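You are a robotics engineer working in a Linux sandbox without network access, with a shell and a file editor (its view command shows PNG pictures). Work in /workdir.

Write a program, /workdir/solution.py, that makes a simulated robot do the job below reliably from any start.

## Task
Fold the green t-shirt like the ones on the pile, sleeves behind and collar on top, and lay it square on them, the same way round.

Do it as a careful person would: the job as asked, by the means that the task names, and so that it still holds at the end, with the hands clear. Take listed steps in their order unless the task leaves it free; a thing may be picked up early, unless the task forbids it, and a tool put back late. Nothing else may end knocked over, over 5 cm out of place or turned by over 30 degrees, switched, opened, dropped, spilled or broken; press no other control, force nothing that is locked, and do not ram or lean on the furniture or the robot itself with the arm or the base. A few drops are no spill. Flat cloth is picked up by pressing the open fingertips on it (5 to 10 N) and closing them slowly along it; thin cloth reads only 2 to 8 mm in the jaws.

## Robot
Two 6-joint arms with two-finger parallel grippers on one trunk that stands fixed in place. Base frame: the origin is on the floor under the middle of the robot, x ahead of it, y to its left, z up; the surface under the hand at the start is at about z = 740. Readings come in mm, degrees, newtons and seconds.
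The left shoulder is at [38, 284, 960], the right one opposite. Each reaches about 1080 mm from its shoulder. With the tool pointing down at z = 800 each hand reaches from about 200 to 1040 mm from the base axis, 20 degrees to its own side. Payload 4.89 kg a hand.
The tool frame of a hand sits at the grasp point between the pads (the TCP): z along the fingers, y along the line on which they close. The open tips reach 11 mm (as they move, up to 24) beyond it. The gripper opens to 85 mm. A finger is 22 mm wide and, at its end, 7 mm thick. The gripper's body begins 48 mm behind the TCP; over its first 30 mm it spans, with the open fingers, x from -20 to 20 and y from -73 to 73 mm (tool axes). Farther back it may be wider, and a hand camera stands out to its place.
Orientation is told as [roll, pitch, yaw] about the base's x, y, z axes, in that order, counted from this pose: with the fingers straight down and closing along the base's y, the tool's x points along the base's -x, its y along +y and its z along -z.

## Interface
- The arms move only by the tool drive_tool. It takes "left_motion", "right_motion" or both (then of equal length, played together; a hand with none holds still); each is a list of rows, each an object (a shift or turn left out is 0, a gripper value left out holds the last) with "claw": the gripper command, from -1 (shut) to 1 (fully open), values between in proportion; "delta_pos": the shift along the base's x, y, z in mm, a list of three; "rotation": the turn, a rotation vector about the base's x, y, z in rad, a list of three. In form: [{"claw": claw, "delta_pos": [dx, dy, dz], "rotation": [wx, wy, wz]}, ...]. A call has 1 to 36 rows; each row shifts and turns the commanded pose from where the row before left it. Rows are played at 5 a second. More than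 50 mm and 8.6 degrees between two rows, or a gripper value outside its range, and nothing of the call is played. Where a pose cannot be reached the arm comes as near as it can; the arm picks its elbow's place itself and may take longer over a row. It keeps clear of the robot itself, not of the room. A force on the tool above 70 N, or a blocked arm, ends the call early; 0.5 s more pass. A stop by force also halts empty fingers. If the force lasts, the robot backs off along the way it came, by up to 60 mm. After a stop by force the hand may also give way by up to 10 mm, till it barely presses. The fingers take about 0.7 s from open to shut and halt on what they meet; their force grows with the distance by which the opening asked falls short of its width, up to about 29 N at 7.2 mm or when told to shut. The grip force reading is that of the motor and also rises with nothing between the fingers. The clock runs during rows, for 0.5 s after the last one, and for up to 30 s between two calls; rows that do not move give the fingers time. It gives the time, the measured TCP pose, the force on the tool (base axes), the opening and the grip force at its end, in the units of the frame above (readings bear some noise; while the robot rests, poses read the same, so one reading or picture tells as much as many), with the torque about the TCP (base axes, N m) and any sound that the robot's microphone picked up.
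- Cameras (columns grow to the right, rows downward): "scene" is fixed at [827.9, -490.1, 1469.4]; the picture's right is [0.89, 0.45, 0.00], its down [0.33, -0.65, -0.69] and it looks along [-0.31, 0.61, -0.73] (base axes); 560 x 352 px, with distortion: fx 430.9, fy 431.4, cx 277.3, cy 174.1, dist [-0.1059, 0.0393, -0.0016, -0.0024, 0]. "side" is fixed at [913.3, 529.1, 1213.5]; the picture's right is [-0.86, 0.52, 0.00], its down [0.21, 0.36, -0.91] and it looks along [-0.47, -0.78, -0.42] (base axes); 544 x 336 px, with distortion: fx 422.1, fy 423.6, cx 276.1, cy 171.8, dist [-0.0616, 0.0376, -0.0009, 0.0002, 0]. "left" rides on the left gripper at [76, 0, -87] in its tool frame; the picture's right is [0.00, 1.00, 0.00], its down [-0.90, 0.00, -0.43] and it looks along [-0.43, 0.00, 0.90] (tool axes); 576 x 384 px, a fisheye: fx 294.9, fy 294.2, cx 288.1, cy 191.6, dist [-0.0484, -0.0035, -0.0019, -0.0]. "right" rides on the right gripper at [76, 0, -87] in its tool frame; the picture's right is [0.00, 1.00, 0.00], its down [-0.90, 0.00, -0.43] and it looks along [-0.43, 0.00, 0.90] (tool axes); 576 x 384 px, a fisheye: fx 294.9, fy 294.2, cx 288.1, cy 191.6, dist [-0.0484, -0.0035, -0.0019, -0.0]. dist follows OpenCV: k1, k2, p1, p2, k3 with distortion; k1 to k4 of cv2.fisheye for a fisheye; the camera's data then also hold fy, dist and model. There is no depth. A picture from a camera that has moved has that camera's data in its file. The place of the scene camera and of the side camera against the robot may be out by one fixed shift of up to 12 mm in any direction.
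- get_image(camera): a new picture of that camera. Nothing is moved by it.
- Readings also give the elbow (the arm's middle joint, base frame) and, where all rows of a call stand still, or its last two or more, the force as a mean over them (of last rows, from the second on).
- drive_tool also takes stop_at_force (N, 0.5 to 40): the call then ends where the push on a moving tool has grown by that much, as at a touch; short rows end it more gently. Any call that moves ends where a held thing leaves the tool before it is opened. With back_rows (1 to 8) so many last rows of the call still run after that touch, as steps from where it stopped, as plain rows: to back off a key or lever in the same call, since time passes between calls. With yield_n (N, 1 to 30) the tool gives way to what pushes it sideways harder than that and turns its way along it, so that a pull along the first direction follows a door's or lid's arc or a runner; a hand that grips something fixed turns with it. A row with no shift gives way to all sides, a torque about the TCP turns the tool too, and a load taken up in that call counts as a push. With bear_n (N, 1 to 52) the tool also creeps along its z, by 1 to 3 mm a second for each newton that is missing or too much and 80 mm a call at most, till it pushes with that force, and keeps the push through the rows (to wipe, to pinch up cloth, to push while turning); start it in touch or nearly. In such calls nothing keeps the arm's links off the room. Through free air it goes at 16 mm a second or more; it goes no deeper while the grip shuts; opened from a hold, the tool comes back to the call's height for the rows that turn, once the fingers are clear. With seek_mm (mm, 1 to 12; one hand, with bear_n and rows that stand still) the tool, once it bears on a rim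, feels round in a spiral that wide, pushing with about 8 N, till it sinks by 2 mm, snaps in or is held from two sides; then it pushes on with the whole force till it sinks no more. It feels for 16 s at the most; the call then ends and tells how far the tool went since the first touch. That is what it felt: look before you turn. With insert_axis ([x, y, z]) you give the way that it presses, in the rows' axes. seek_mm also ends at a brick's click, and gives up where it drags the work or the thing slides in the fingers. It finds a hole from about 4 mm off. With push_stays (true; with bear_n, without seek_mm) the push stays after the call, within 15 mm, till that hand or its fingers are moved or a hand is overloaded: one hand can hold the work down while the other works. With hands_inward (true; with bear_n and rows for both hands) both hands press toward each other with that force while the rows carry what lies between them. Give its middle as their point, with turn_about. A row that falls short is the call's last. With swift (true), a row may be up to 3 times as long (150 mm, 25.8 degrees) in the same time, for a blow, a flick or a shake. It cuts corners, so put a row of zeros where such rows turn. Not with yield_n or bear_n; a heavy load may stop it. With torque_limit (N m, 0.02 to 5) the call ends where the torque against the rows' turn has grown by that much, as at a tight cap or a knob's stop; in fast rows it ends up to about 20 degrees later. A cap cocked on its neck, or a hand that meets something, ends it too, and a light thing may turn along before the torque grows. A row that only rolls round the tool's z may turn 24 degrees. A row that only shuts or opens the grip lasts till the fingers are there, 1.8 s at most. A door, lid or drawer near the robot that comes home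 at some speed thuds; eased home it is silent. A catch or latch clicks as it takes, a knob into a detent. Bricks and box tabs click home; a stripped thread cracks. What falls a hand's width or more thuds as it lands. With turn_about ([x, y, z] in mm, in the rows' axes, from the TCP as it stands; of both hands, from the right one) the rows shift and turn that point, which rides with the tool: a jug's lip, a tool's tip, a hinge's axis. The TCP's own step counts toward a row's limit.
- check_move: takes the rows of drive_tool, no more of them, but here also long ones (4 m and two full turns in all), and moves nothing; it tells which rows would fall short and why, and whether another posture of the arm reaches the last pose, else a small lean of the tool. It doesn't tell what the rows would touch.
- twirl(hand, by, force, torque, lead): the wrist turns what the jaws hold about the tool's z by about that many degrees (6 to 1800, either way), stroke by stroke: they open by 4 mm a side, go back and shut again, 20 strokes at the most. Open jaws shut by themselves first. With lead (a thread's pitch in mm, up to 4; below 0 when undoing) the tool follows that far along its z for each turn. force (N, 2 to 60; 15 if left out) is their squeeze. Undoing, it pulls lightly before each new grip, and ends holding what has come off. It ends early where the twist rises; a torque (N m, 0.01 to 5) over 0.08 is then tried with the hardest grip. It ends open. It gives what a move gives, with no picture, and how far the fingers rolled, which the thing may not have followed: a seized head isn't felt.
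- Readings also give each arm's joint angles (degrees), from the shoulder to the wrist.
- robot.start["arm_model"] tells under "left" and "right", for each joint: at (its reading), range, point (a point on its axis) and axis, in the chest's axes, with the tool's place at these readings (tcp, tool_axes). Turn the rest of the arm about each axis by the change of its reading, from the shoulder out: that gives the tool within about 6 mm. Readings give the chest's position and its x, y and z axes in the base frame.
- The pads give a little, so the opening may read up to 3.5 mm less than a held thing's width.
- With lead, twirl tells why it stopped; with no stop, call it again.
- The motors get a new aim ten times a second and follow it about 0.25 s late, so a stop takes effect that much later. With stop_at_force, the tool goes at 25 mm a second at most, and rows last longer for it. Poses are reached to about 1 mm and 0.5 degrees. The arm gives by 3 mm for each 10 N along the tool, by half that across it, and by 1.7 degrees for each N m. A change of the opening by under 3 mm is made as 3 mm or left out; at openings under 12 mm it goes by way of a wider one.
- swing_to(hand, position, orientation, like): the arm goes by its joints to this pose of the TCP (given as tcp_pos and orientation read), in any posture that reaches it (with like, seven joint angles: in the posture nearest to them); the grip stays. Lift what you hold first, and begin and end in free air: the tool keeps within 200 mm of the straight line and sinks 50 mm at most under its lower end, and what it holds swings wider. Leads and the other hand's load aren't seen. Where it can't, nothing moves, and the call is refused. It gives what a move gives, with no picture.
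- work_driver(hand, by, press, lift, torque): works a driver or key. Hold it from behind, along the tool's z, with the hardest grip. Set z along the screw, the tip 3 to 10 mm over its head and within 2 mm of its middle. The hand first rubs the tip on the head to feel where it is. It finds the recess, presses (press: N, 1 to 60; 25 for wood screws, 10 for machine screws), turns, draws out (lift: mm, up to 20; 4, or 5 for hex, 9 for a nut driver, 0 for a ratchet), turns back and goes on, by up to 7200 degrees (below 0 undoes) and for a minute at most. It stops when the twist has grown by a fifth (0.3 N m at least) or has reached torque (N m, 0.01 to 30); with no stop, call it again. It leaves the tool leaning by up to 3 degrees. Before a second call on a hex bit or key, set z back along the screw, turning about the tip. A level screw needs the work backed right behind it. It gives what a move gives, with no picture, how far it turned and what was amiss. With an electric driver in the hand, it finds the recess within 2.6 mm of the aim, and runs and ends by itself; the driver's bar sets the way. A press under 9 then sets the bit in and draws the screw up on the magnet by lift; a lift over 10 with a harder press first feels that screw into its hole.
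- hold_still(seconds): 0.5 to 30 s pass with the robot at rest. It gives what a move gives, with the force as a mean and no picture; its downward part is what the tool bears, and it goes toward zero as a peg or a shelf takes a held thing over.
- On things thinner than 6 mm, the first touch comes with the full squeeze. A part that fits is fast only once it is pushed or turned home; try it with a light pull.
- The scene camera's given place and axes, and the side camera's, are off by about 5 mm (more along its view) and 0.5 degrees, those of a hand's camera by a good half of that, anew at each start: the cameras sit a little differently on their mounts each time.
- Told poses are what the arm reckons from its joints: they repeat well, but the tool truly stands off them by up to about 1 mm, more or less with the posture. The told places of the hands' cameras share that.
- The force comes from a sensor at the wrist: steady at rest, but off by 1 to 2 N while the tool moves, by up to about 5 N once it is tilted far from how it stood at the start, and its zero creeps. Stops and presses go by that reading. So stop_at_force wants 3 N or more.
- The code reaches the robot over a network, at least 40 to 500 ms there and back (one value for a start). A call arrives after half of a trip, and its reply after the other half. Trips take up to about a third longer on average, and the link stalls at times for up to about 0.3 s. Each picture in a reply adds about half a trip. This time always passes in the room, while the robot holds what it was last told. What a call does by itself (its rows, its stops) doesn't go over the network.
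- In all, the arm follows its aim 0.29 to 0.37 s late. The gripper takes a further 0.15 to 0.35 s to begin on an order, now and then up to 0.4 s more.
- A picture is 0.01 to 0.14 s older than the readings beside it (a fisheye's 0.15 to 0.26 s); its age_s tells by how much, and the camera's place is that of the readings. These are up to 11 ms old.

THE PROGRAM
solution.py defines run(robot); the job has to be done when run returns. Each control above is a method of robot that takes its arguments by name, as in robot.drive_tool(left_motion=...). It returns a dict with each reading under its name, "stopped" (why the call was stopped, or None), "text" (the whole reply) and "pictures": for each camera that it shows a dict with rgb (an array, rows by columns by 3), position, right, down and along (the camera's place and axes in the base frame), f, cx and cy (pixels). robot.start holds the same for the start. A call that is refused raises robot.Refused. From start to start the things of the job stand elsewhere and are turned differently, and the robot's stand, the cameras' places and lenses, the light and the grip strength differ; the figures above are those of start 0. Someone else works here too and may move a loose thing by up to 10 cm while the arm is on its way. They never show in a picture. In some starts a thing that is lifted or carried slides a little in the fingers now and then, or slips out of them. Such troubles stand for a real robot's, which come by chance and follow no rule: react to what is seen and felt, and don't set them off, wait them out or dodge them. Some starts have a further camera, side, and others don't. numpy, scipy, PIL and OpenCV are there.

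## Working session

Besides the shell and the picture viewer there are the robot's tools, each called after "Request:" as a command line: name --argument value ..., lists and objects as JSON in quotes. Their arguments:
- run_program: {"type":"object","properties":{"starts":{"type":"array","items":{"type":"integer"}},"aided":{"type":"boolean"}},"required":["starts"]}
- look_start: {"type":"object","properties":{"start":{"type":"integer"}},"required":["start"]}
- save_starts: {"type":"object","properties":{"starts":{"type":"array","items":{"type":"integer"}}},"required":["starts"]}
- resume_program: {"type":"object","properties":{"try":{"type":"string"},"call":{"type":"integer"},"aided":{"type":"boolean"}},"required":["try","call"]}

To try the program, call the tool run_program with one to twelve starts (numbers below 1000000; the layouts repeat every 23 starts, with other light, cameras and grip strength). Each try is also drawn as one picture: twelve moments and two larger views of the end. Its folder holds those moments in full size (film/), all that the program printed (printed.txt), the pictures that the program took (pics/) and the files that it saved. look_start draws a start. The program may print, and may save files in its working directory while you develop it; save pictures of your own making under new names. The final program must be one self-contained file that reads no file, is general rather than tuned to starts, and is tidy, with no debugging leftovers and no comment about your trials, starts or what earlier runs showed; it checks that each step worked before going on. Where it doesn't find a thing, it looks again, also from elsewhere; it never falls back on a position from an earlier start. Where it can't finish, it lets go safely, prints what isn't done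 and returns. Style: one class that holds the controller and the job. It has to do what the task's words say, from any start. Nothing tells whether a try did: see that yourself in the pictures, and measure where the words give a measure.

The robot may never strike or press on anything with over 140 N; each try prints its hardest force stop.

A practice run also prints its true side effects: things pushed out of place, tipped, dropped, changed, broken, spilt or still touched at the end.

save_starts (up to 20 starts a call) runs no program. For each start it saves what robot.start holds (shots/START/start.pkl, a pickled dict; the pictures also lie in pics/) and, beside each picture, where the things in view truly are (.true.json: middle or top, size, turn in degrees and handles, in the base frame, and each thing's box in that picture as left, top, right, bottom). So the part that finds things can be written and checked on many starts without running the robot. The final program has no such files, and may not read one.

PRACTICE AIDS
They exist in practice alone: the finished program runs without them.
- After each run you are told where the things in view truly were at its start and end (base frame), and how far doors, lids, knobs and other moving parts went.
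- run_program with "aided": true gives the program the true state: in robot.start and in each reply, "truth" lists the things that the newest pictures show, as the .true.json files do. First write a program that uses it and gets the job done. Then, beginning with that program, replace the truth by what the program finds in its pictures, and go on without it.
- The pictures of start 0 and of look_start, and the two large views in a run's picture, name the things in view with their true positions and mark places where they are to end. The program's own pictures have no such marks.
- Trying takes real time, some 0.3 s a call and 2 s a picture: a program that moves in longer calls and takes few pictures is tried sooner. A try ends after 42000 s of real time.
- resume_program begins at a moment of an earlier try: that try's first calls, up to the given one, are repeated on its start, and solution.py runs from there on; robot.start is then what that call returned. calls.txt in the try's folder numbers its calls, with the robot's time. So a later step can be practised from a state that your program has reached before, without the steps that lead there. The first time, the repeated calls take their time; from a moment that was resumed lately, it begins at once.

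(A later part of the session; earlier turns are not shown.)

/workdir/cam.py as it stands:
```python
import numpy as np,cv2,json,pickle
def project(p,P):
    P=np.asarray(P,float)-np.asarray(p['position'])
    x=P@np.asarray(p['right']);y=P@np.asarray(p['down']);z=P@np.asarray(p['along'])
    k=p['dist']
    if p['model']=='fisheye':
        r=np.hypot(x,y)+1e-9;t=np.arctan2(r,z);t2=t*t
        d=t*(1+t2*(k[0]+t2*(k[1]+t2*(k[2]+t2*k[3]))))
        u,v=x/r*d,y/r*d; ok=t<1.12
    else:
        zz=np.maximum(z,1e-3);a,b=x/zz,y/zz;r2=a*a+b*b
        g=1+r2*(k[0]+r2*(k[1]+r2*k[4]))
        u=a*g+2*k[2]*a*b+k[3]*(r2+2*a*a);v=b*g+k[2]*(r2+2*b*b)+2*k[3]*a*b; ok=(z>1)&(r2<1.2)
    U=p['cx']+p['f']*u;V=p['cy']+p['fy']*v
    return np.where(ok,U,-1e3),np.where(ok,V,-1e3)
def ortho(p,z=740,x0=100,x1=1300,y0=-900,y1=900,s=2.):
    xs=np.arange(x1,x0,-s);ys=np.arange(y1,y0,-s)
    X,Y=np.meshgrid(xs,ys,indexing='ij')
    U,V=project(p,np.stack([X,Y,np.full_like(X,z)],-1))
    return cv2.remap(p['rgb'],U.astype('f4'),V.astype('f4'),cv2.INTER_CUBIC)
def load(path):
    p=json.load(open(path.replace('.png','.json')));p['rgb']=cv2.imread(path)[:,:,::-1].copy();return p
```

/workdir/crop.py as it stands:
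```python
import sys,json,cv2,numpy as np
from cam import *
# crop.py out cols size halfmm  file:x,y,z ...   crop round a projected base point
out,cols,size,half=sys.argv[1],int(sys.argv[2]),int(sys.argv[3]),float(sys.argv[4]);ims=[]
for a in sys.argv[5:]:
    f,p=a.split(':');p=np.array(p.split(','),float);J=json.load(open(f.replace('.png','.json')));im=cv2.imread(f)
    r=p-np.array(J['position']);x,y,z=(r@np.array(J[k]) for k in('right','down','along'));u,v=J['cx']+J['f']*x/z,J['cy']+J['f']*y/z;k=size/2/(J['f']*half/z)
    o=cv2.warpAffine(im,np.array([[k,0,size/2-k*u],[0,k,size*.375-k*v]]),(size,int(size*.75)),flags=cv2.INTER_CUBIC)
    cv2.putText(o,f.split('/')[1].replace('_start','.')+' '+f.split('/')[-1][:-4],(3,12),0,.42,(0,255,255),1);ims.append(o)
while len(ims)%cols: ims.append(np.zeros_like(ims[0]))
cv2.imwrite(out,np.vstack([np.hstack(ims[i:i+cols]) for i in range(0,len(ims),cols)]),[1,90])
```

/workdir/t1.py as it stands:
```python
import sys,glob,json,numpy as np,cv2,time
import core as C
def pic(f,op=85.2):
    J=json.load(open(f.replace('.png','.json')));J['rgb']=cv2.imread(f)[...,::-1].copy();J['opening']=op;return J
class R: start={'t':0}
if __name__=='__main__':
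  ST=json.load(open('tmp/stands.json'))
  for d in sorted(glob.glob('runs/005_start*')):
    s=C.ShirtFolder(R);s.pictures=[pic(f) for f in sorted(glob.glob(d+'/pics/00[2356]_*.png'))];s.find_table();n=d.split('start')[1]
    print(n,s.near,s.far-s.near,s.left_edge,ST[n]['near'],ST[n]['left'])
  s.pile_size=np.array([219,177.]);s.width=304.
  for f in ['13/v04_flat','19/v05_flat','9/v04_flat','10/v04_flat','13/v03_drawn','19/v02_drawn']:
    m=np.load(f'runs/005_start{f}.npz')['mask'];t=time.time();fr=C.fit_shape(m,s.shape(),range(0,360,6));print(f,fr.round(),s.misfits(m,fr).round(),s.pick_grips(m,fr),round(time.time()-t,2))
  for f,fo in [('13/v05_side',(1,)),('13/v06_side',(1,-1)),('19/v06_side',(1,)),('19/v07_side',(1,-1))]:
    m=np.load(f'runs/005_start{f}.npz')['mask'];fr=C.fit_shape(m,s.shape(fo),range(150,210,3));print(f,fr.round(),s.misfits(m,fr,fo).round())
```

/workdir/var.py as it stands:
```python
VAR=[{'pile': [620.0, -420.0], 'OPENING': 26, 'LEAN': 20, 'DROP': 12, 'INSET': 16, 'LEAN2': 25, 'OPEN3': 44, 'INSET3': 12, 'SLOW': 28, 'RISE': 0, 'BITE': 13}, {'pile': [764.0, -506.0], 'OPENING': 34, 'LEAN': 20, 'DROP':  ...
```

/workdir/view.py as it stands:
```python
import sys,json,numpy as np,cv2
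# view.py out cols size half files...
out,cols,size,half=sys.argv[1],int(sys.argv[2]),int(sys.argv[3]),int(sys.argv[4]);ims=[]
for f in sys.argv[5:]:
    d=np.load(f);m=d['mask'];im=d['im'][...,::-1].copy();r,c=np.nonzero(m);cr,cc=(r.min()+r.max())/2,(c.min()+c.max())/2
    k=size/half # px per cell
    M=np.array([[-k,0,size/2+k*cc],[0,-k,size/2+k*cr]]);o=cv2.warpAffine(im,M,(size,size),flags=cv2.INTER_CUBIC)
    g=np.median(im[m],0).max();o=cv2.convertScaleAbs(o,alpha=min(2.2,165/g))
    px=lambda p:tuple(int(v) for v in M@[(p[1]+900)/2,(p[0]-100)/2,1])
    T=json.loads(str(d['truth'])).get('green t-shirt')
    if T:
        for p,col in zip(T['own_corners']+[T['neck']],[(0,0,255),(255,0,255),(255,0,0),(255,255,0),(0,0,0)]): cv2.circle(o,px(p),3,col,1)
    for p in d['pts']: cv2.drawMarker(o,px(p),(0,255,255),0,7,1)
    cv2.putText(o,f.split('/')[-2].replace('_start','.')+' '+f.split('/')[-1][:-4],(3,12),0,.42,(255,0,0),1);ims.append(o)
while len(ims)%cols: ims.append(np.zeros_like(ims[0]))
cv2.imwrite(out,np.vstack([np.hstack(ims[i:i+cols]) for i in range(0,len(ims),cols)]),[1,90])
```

View /workdir/tmp/a.jpg

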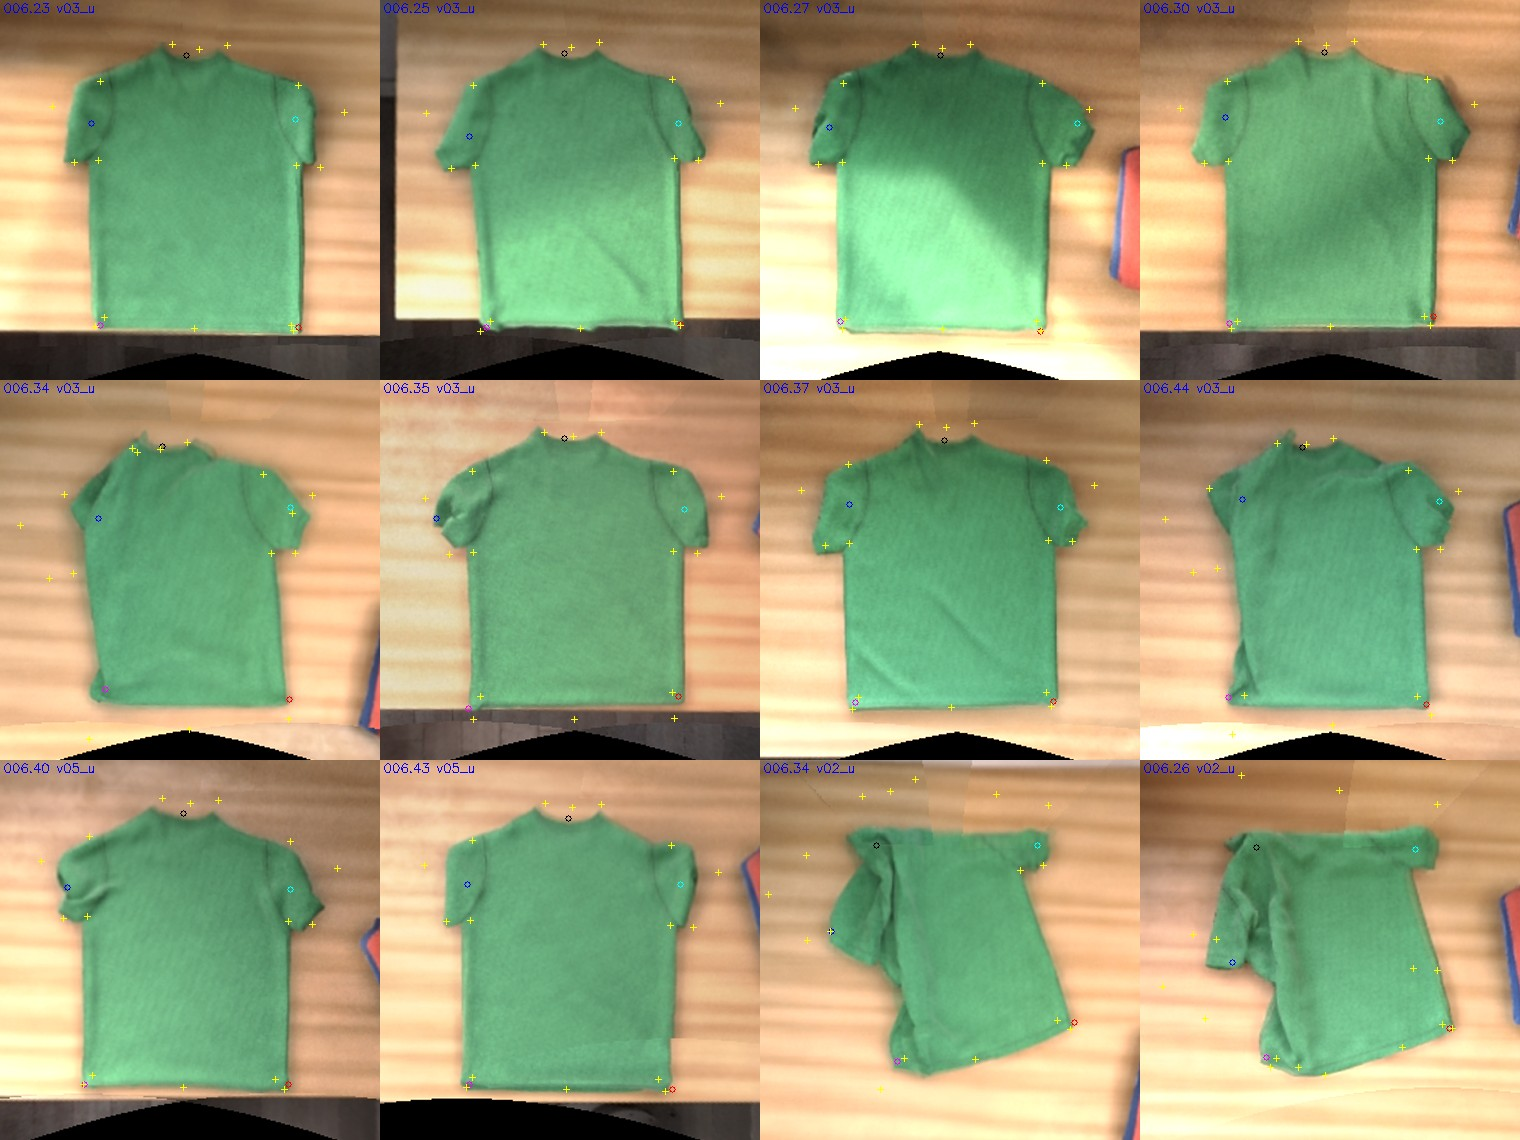

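```bash
cd /workdir; python3 view.py tmp/b.jpg 6 255 290 $(for s in 23 25 27 30 35 37; do ls runs/006_start$s/v*side.npz | head -1; done) $(for s in 23 25 27 30 35 37; do ls runs/006_start$s/v*side.npz | tail -1; done); python3 view.py tmp/c.jpg 6 255 170 runs/006_start*/v*packet.npz runs/006_start35/v*done.npz; P=runs/006_start35/pics; ls $P | grep -E "scene|side" | grep png | tr '\n' ' '; python3 -c "
import cv2,numpy as np
cv2.imwrite('tmp/b.jpg',np.vstack([cv2.imread('tmp/b.jpg'),cv2.imread('tmp/c.jpg')]),[1,90])"; python3 -c "
exec(open('var.py').read())
for n,v in zip([23,25,26,27,30,32,34,35,37,40,43,44],VAR): print(n,list(v.values())[1:])
print(list(v)[1:])"; grep -h -E "drift|pinched|gaps" runs/006_start23/log.txt | cut -c1-110
```

```text
000_scene.png 000_side.png 029_scene.png 030_side.png 033_scene.png 034_side.png 053_scene.png 054_side.png 057_scene.png 058_side.png 073_scene.png 074_side.png 090_scene.png 091_side.png 108_scene.png 109_side.png 122_scene.png 123_side.png 131_scene.png 132_side.png 134_scene.png 135_side.png 137_scene.png 138_side.png 145_scene.png 146_side.png 23 [26, 20, 12, 16, 25, 44, 12, 28, 0, 13]
25 [34, 20, 12, 16, 25, 32, 8, 44, 0, 13]
26 [26, 40, 16, 11, 45, 44, 22, 18, 0, 13]
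27 [34, 20, 12, 11, 45, 56, 14, 28, 15, 13]
30 [26, 20, 12, 16, 25, 44, 12, 44, 15, 13]
32 [34, 40, 16, 16, 25, 32, 8, 18, 15, 13]
34 [26, 20, 12, 11, 45, 44, 22, 28, 0, 17]
35 [34, 20, 12, 11, 45, 56, 14, 44, 0, 17]
37 [26, 40, 16, 16, 25, 44, 12, 18, 0, 17]
40 [34, 20, 12, 16, 25, 32, 8, 28, 15, 17]
43 [26, 20, 12, 11, 45, 44, 22, 44, 15, 17]
44 [34, 40, 16, 11, 45, 56, 14, 18, 15, 17]
['OPENING', 'LEAN', 'DROP', 'INSET', 'LEAN2', 'OPEN3', 'INSET3', 'SLOW', 'RISE', 'BITE']
[18s w72] left drift [-2.  2.] error 0.03
[18s w75] right drift [-2.  2.] error 0.04
[44s w1299] pinched 3.6 mm at [684.  78. 740. -37.  -0.  -0.], 6.9 mm at [871. -64. 743. -37.  -0.   0.]
[53s w1712] gaps 3.6 5.0
[59s w2030] gaps 3.6 5.0
[71s w2190] left drift [0. 0.] error 0.02
[71s w2192] right drift [4. 4.] error 0.03
[77s w2462] pinched 1.7 mm at [575.  83. 743. -75.  -0.   0.], 2.6 mm at [ 648. -170.  742.  105.   -0.    0.]
[85s w2722] gaps 1.7 2.6
[92s w2892] gaps 1.7 2.6
[103s w2997] right drift [-2.  0.] error 0.03
[103s w2999] left drift [4. 2.] error 0.01
[108s w3178] pinched 2.3 mm at [489. 134. 742.  -1.  -0.  -0.], 3.6 mm at [799. 165. 743.  -1.  -0.   0.]
[110s w3517] gaps 3.3 2.3
[121s w3693] left drift [6. 4.] error 0.02
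[121s w3695] right drift [4. 2.] error 0.02
[126s w3800] pinched 2.0 mm at [ 487. -126.  742.   -2.   -0.    0.], 5.0 mm at [ 795. -150.  744.   -3.   -0.
[128s w3870] gaps 2.0 3.3
[140s w4010] left drift [4. 0.] error 0.02
[140s w4013] right drift [10.  0.] error 0.03
[145s w4170] pinched 4.0 mm at [848.  53. 744. -93.   0.  -0.], 3.3 mm at [824. -70. 744.  87.  -0.  -0.]
[150s w4364] gaps 3.6 2.6
[170s w4523] right drift [ 6. -2.] error 0.27
    drifts = {hand: self.drift_at(hand, mask, pose[:2], height) for hand, pose in poses.items()}
  File "solution.py", line 544, in drift_at
```

View /workdir/tmp/b.jpg

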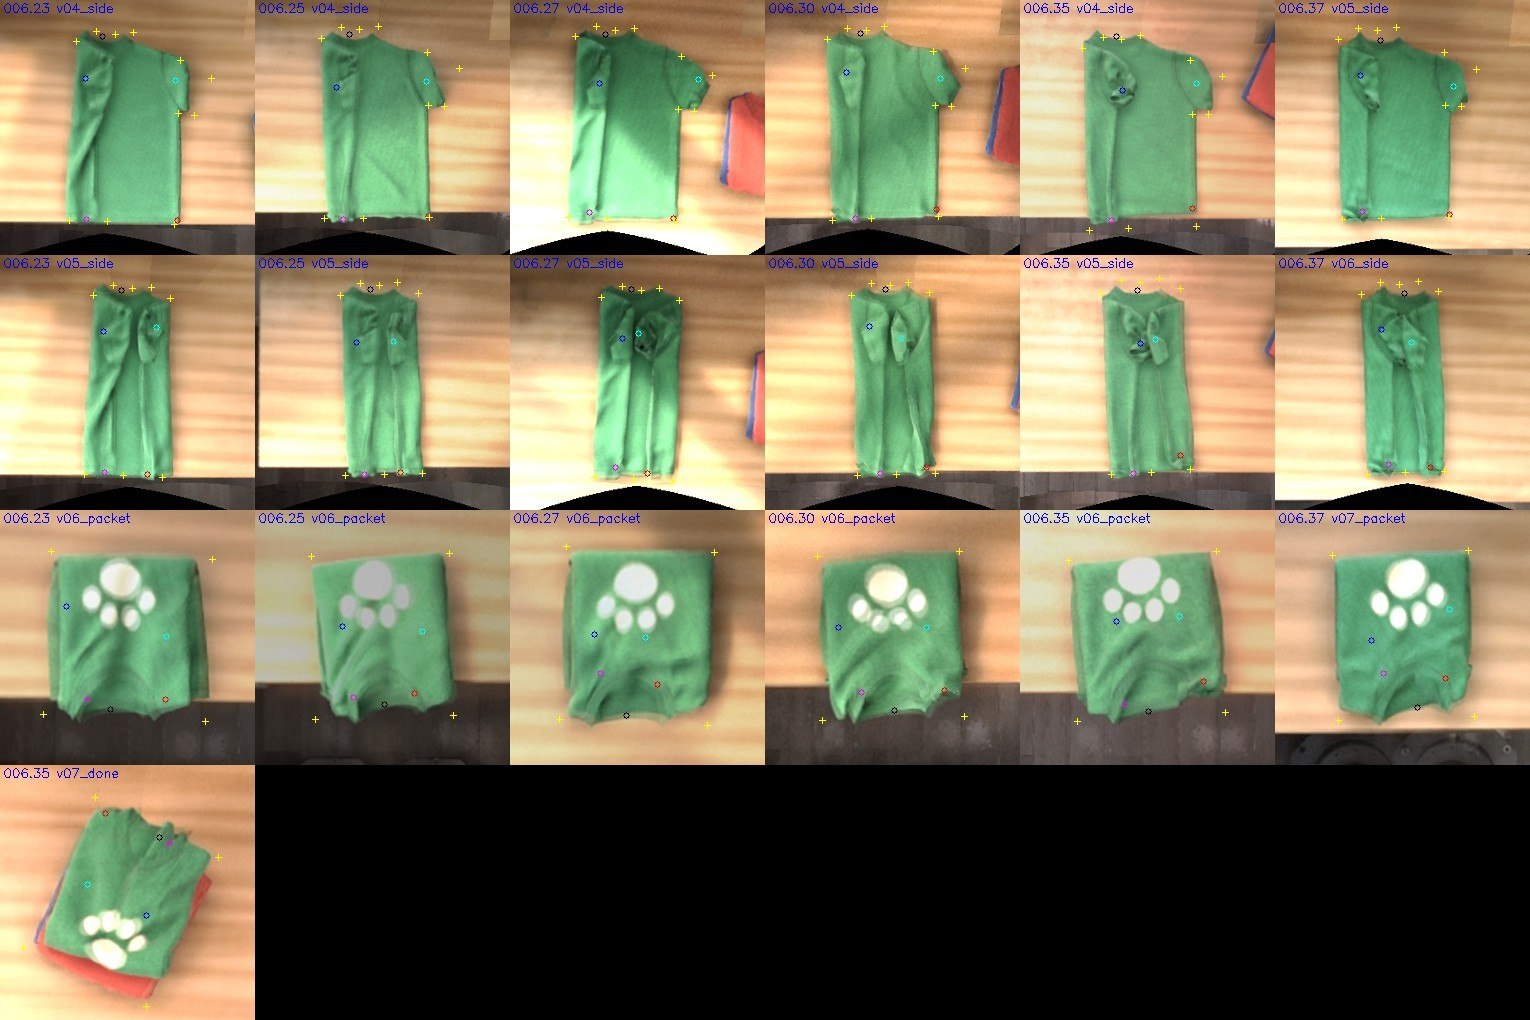

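```bash
cd /workdir; P=runs/006_start35/pics; grep -E "pinched|pile at|packet" runs/006_start35/log.txt | cut -c1-150;  python3 crop.py tmp/a.jpg 4 380 200 $P/122_scene.png:576,36,760 $P/123_side.png:576,36,760 $P/131_scene.png:540,36,930 $P/132_side.png:540,36,930  $P/134_scene.png:900,-380,930 $P/135_side.png:900,-380,930 $P/137_scene.png:820,-340,800 $P/138_side.png:820,-340,800 $P/145_scene.png:820,-340,800 $P/146_side.png:820,-340,800 $P/142_right.png:820,-340,800 $P/144_right.png:820,-340,800
```

```text
[9s w40] pile at [ 820. -343.  -26.], [220. 180.] mm, top 776
[29s w644] pinched 4.5 mm at [823.  91. 742. -75.  -0.   0.], 8.0 mm at [ 880. -125.  744.  105.   -0.    0.]
[67s w1877] pinched 3.5 mm at [618. 120. 742. -70.  -0.  -0.], 6.8 mm at [ 708. -124.  743.  109.    0.    0.]
[96s w3080] pinched 3.2 mm at [538. 177. 742.   1.  -0.  -0.], 3.2 mm at [815. 225. 743.   0.  -0.  -0.]
[114s w3605] pinched 2.5 mm at [546. -91. 742.   2.  -0.  -0.], 4.0 mm at [ 825. -114.  745.    2.  -11.   -0.]
[134s w3964] pinched 4.5 mm at [884. 118. 744. -87.  -0.  -0.], 3.5 mm at [871.  -9. 745.  93.   0. -10.]
[148s w4325] pile at [ 820. -342.  -26.], [221. 182.] mm, top 774
[151s w4340] view 6 packet area 37 T [[517.0, -39.0, 758.0], [486.0, 67.0, 750.0], [597.0, 78.0, 755.0], [603.0, -6.0, 749.0]] neck [477.0, 35.0, 750.
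[151s w4340] packet [576.  36. 183.] [215. 197.]
[163s w4476] pinched 5.5 mm at [640.  38. 747. -87.   0.  -0.]
```

View /workdir/tmp/a.jpg

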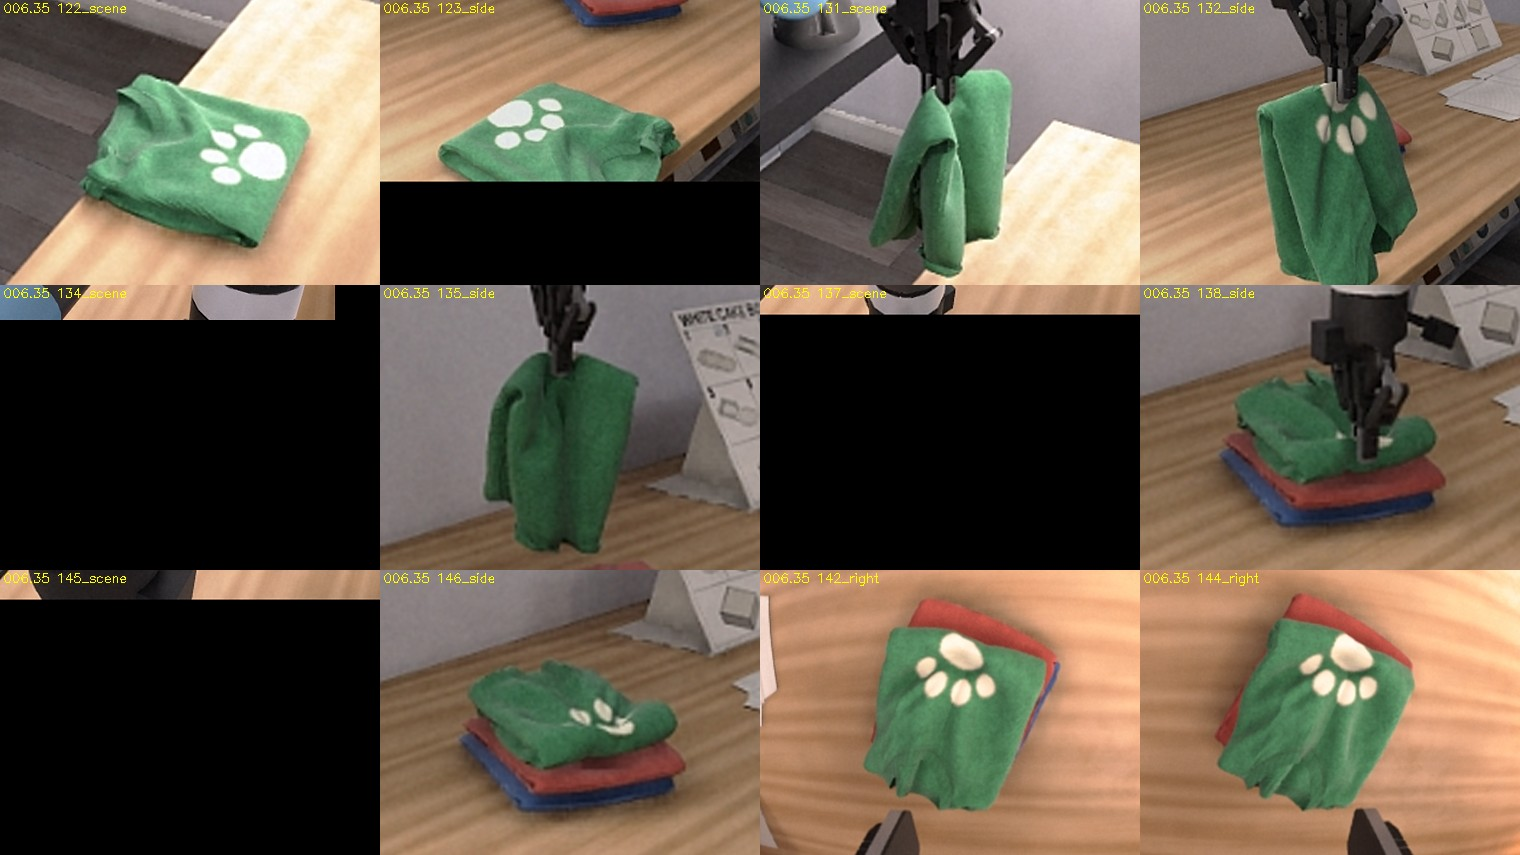

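```bash
cd /workdir
python3 - <<'E'
import glob,re
for d in sorted(glob.glob('runs/006_start*')):
    L=open(d+'/log.txt').read().split('\n');out=[];t0=0;sp=None
    for l in L:
        m=re.match(r'\[(\d+)s w(\d+)\] (.*)',l)
        if not m: continue
        t=int(m[1]);x=m[3]
        if 'drift' in x: t0=t
        if x.startswith('pinched'): out.append('P%ds(%s)'%(t-t0,'/'.join(re.findall(r'([\d.]+) mm',x))))
        if x.startswith('span'): sp=x.split()[1]+':'+x.split()[3]
        elif sp and x.startswith('gaps'): out.append('S'+sp);sp=None
    print(d[-2:],' '.join(out))
E
```

```text
23 P26s(3.6/6.9) S297:2.25 P6s(1.7/2.6) S296:2.25 P5s(2.3/3.6) P5s(2.0/5.0) P5s(4.0/3.3)
25 P11s(3.6/4.8) S307:2.25 P16s(6.8/6.0) S296:2.30 P4s(4.4/3.6) P5s(2.7/4.1) P5s(4.4/2.4)
26 P13s(3.6/5.5) S304:1.85 P12s(4.1/4.1) S286:1.75
27 P20s(3.6/4.3) S289:1.20 P10s(2.8/6.9) S281:1.20 P5s(3.2/4.8) P5s(3.2/3.2) P5s(4.1/5.6)
30 P11s(7.5/7.5) S324:4.00 P11s(4.0/4.0) S302:1.50 P5s(4.8/4.4) P4s(3.6/4.0) P5s(5.2/7.2)
32 P11s(5.6/6.8) S297:1.45 P11s(5.6/6.5) S295:2.15 P11s(2.7/5.6) P10s(2.7/4.4)
34 P13s(3.9/5.5) S274:1.50 P14s(2.8/3.7) S288:1.60 P12s(4.4/6.0) S298:3.15 P11s(3.7/2.8) S303:2.70
35 P10s(4.5/8.0) S299:2.25 P12s(3.5/6.8) S294:1.85 P5s(3.2/3.2) P5s(2.5/4.0) P6s(4.5/3.5) P5s(5.5)
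37 P11s(3.6/6.8) S281:2.45 P11s(2.9/3.1) S296:2.90 P10s(3.9/4.7) S296:1.40 P5s(3.9/3.6) P5s(3.9/3.6) P6s(4.7/3.6)
40 P12s(4.0/6.3) S284:1.80 P11s(5.6/5.0) S297:2.30 P11s(5.0/5.6) S311:3.30 P16s(5.9/5.3) S311:3.90
43 P11s(3.2/7.2) S270:1.49 P11s(6.1/3.6) S285:1.50 P10s(2.9/2.2) S301:1.90 P10s(2.9/4.0) S287:1.64
44 P12s(4.9/6.8) S286:2.90 P12s(2.7/6.5) S270:1.90 P12s(6.8/6.1) S293:4.70 P12s(3.4/6.5) S300:3.15
```

```bash
cd /workdir; ls; wc -l core.py dev.py var.py mock.py view.py crop.py t1.py; ls runs | tail -30
```

```text
__pycache__
base.py
cam.py
core.py
crop.py
dev.py
e1.py
e2.py
kin.py
mock.py
mont.py
pics
runs
shots
solution.py
start0
t1.py
tmp
var.py
view.py
  733 core.py
   62 dev.py
    2 var.py
   89 mock.py
   16 view.py
   11 crop.py
   15 t1.py
  928 total
003_start1
004_start0
004_start11
004_start20
005_start0
005_start1
005_start10
005_start11
005_start13
005_start14
005_start16
005_start17
005_start19
005_start21
005_start4
005_start9
006_start23
006_start25
006_start26
006_start27
006_start30
006_start32
006_start34
006_start35
006_start37
006_start40
006_start43
006_start44
```

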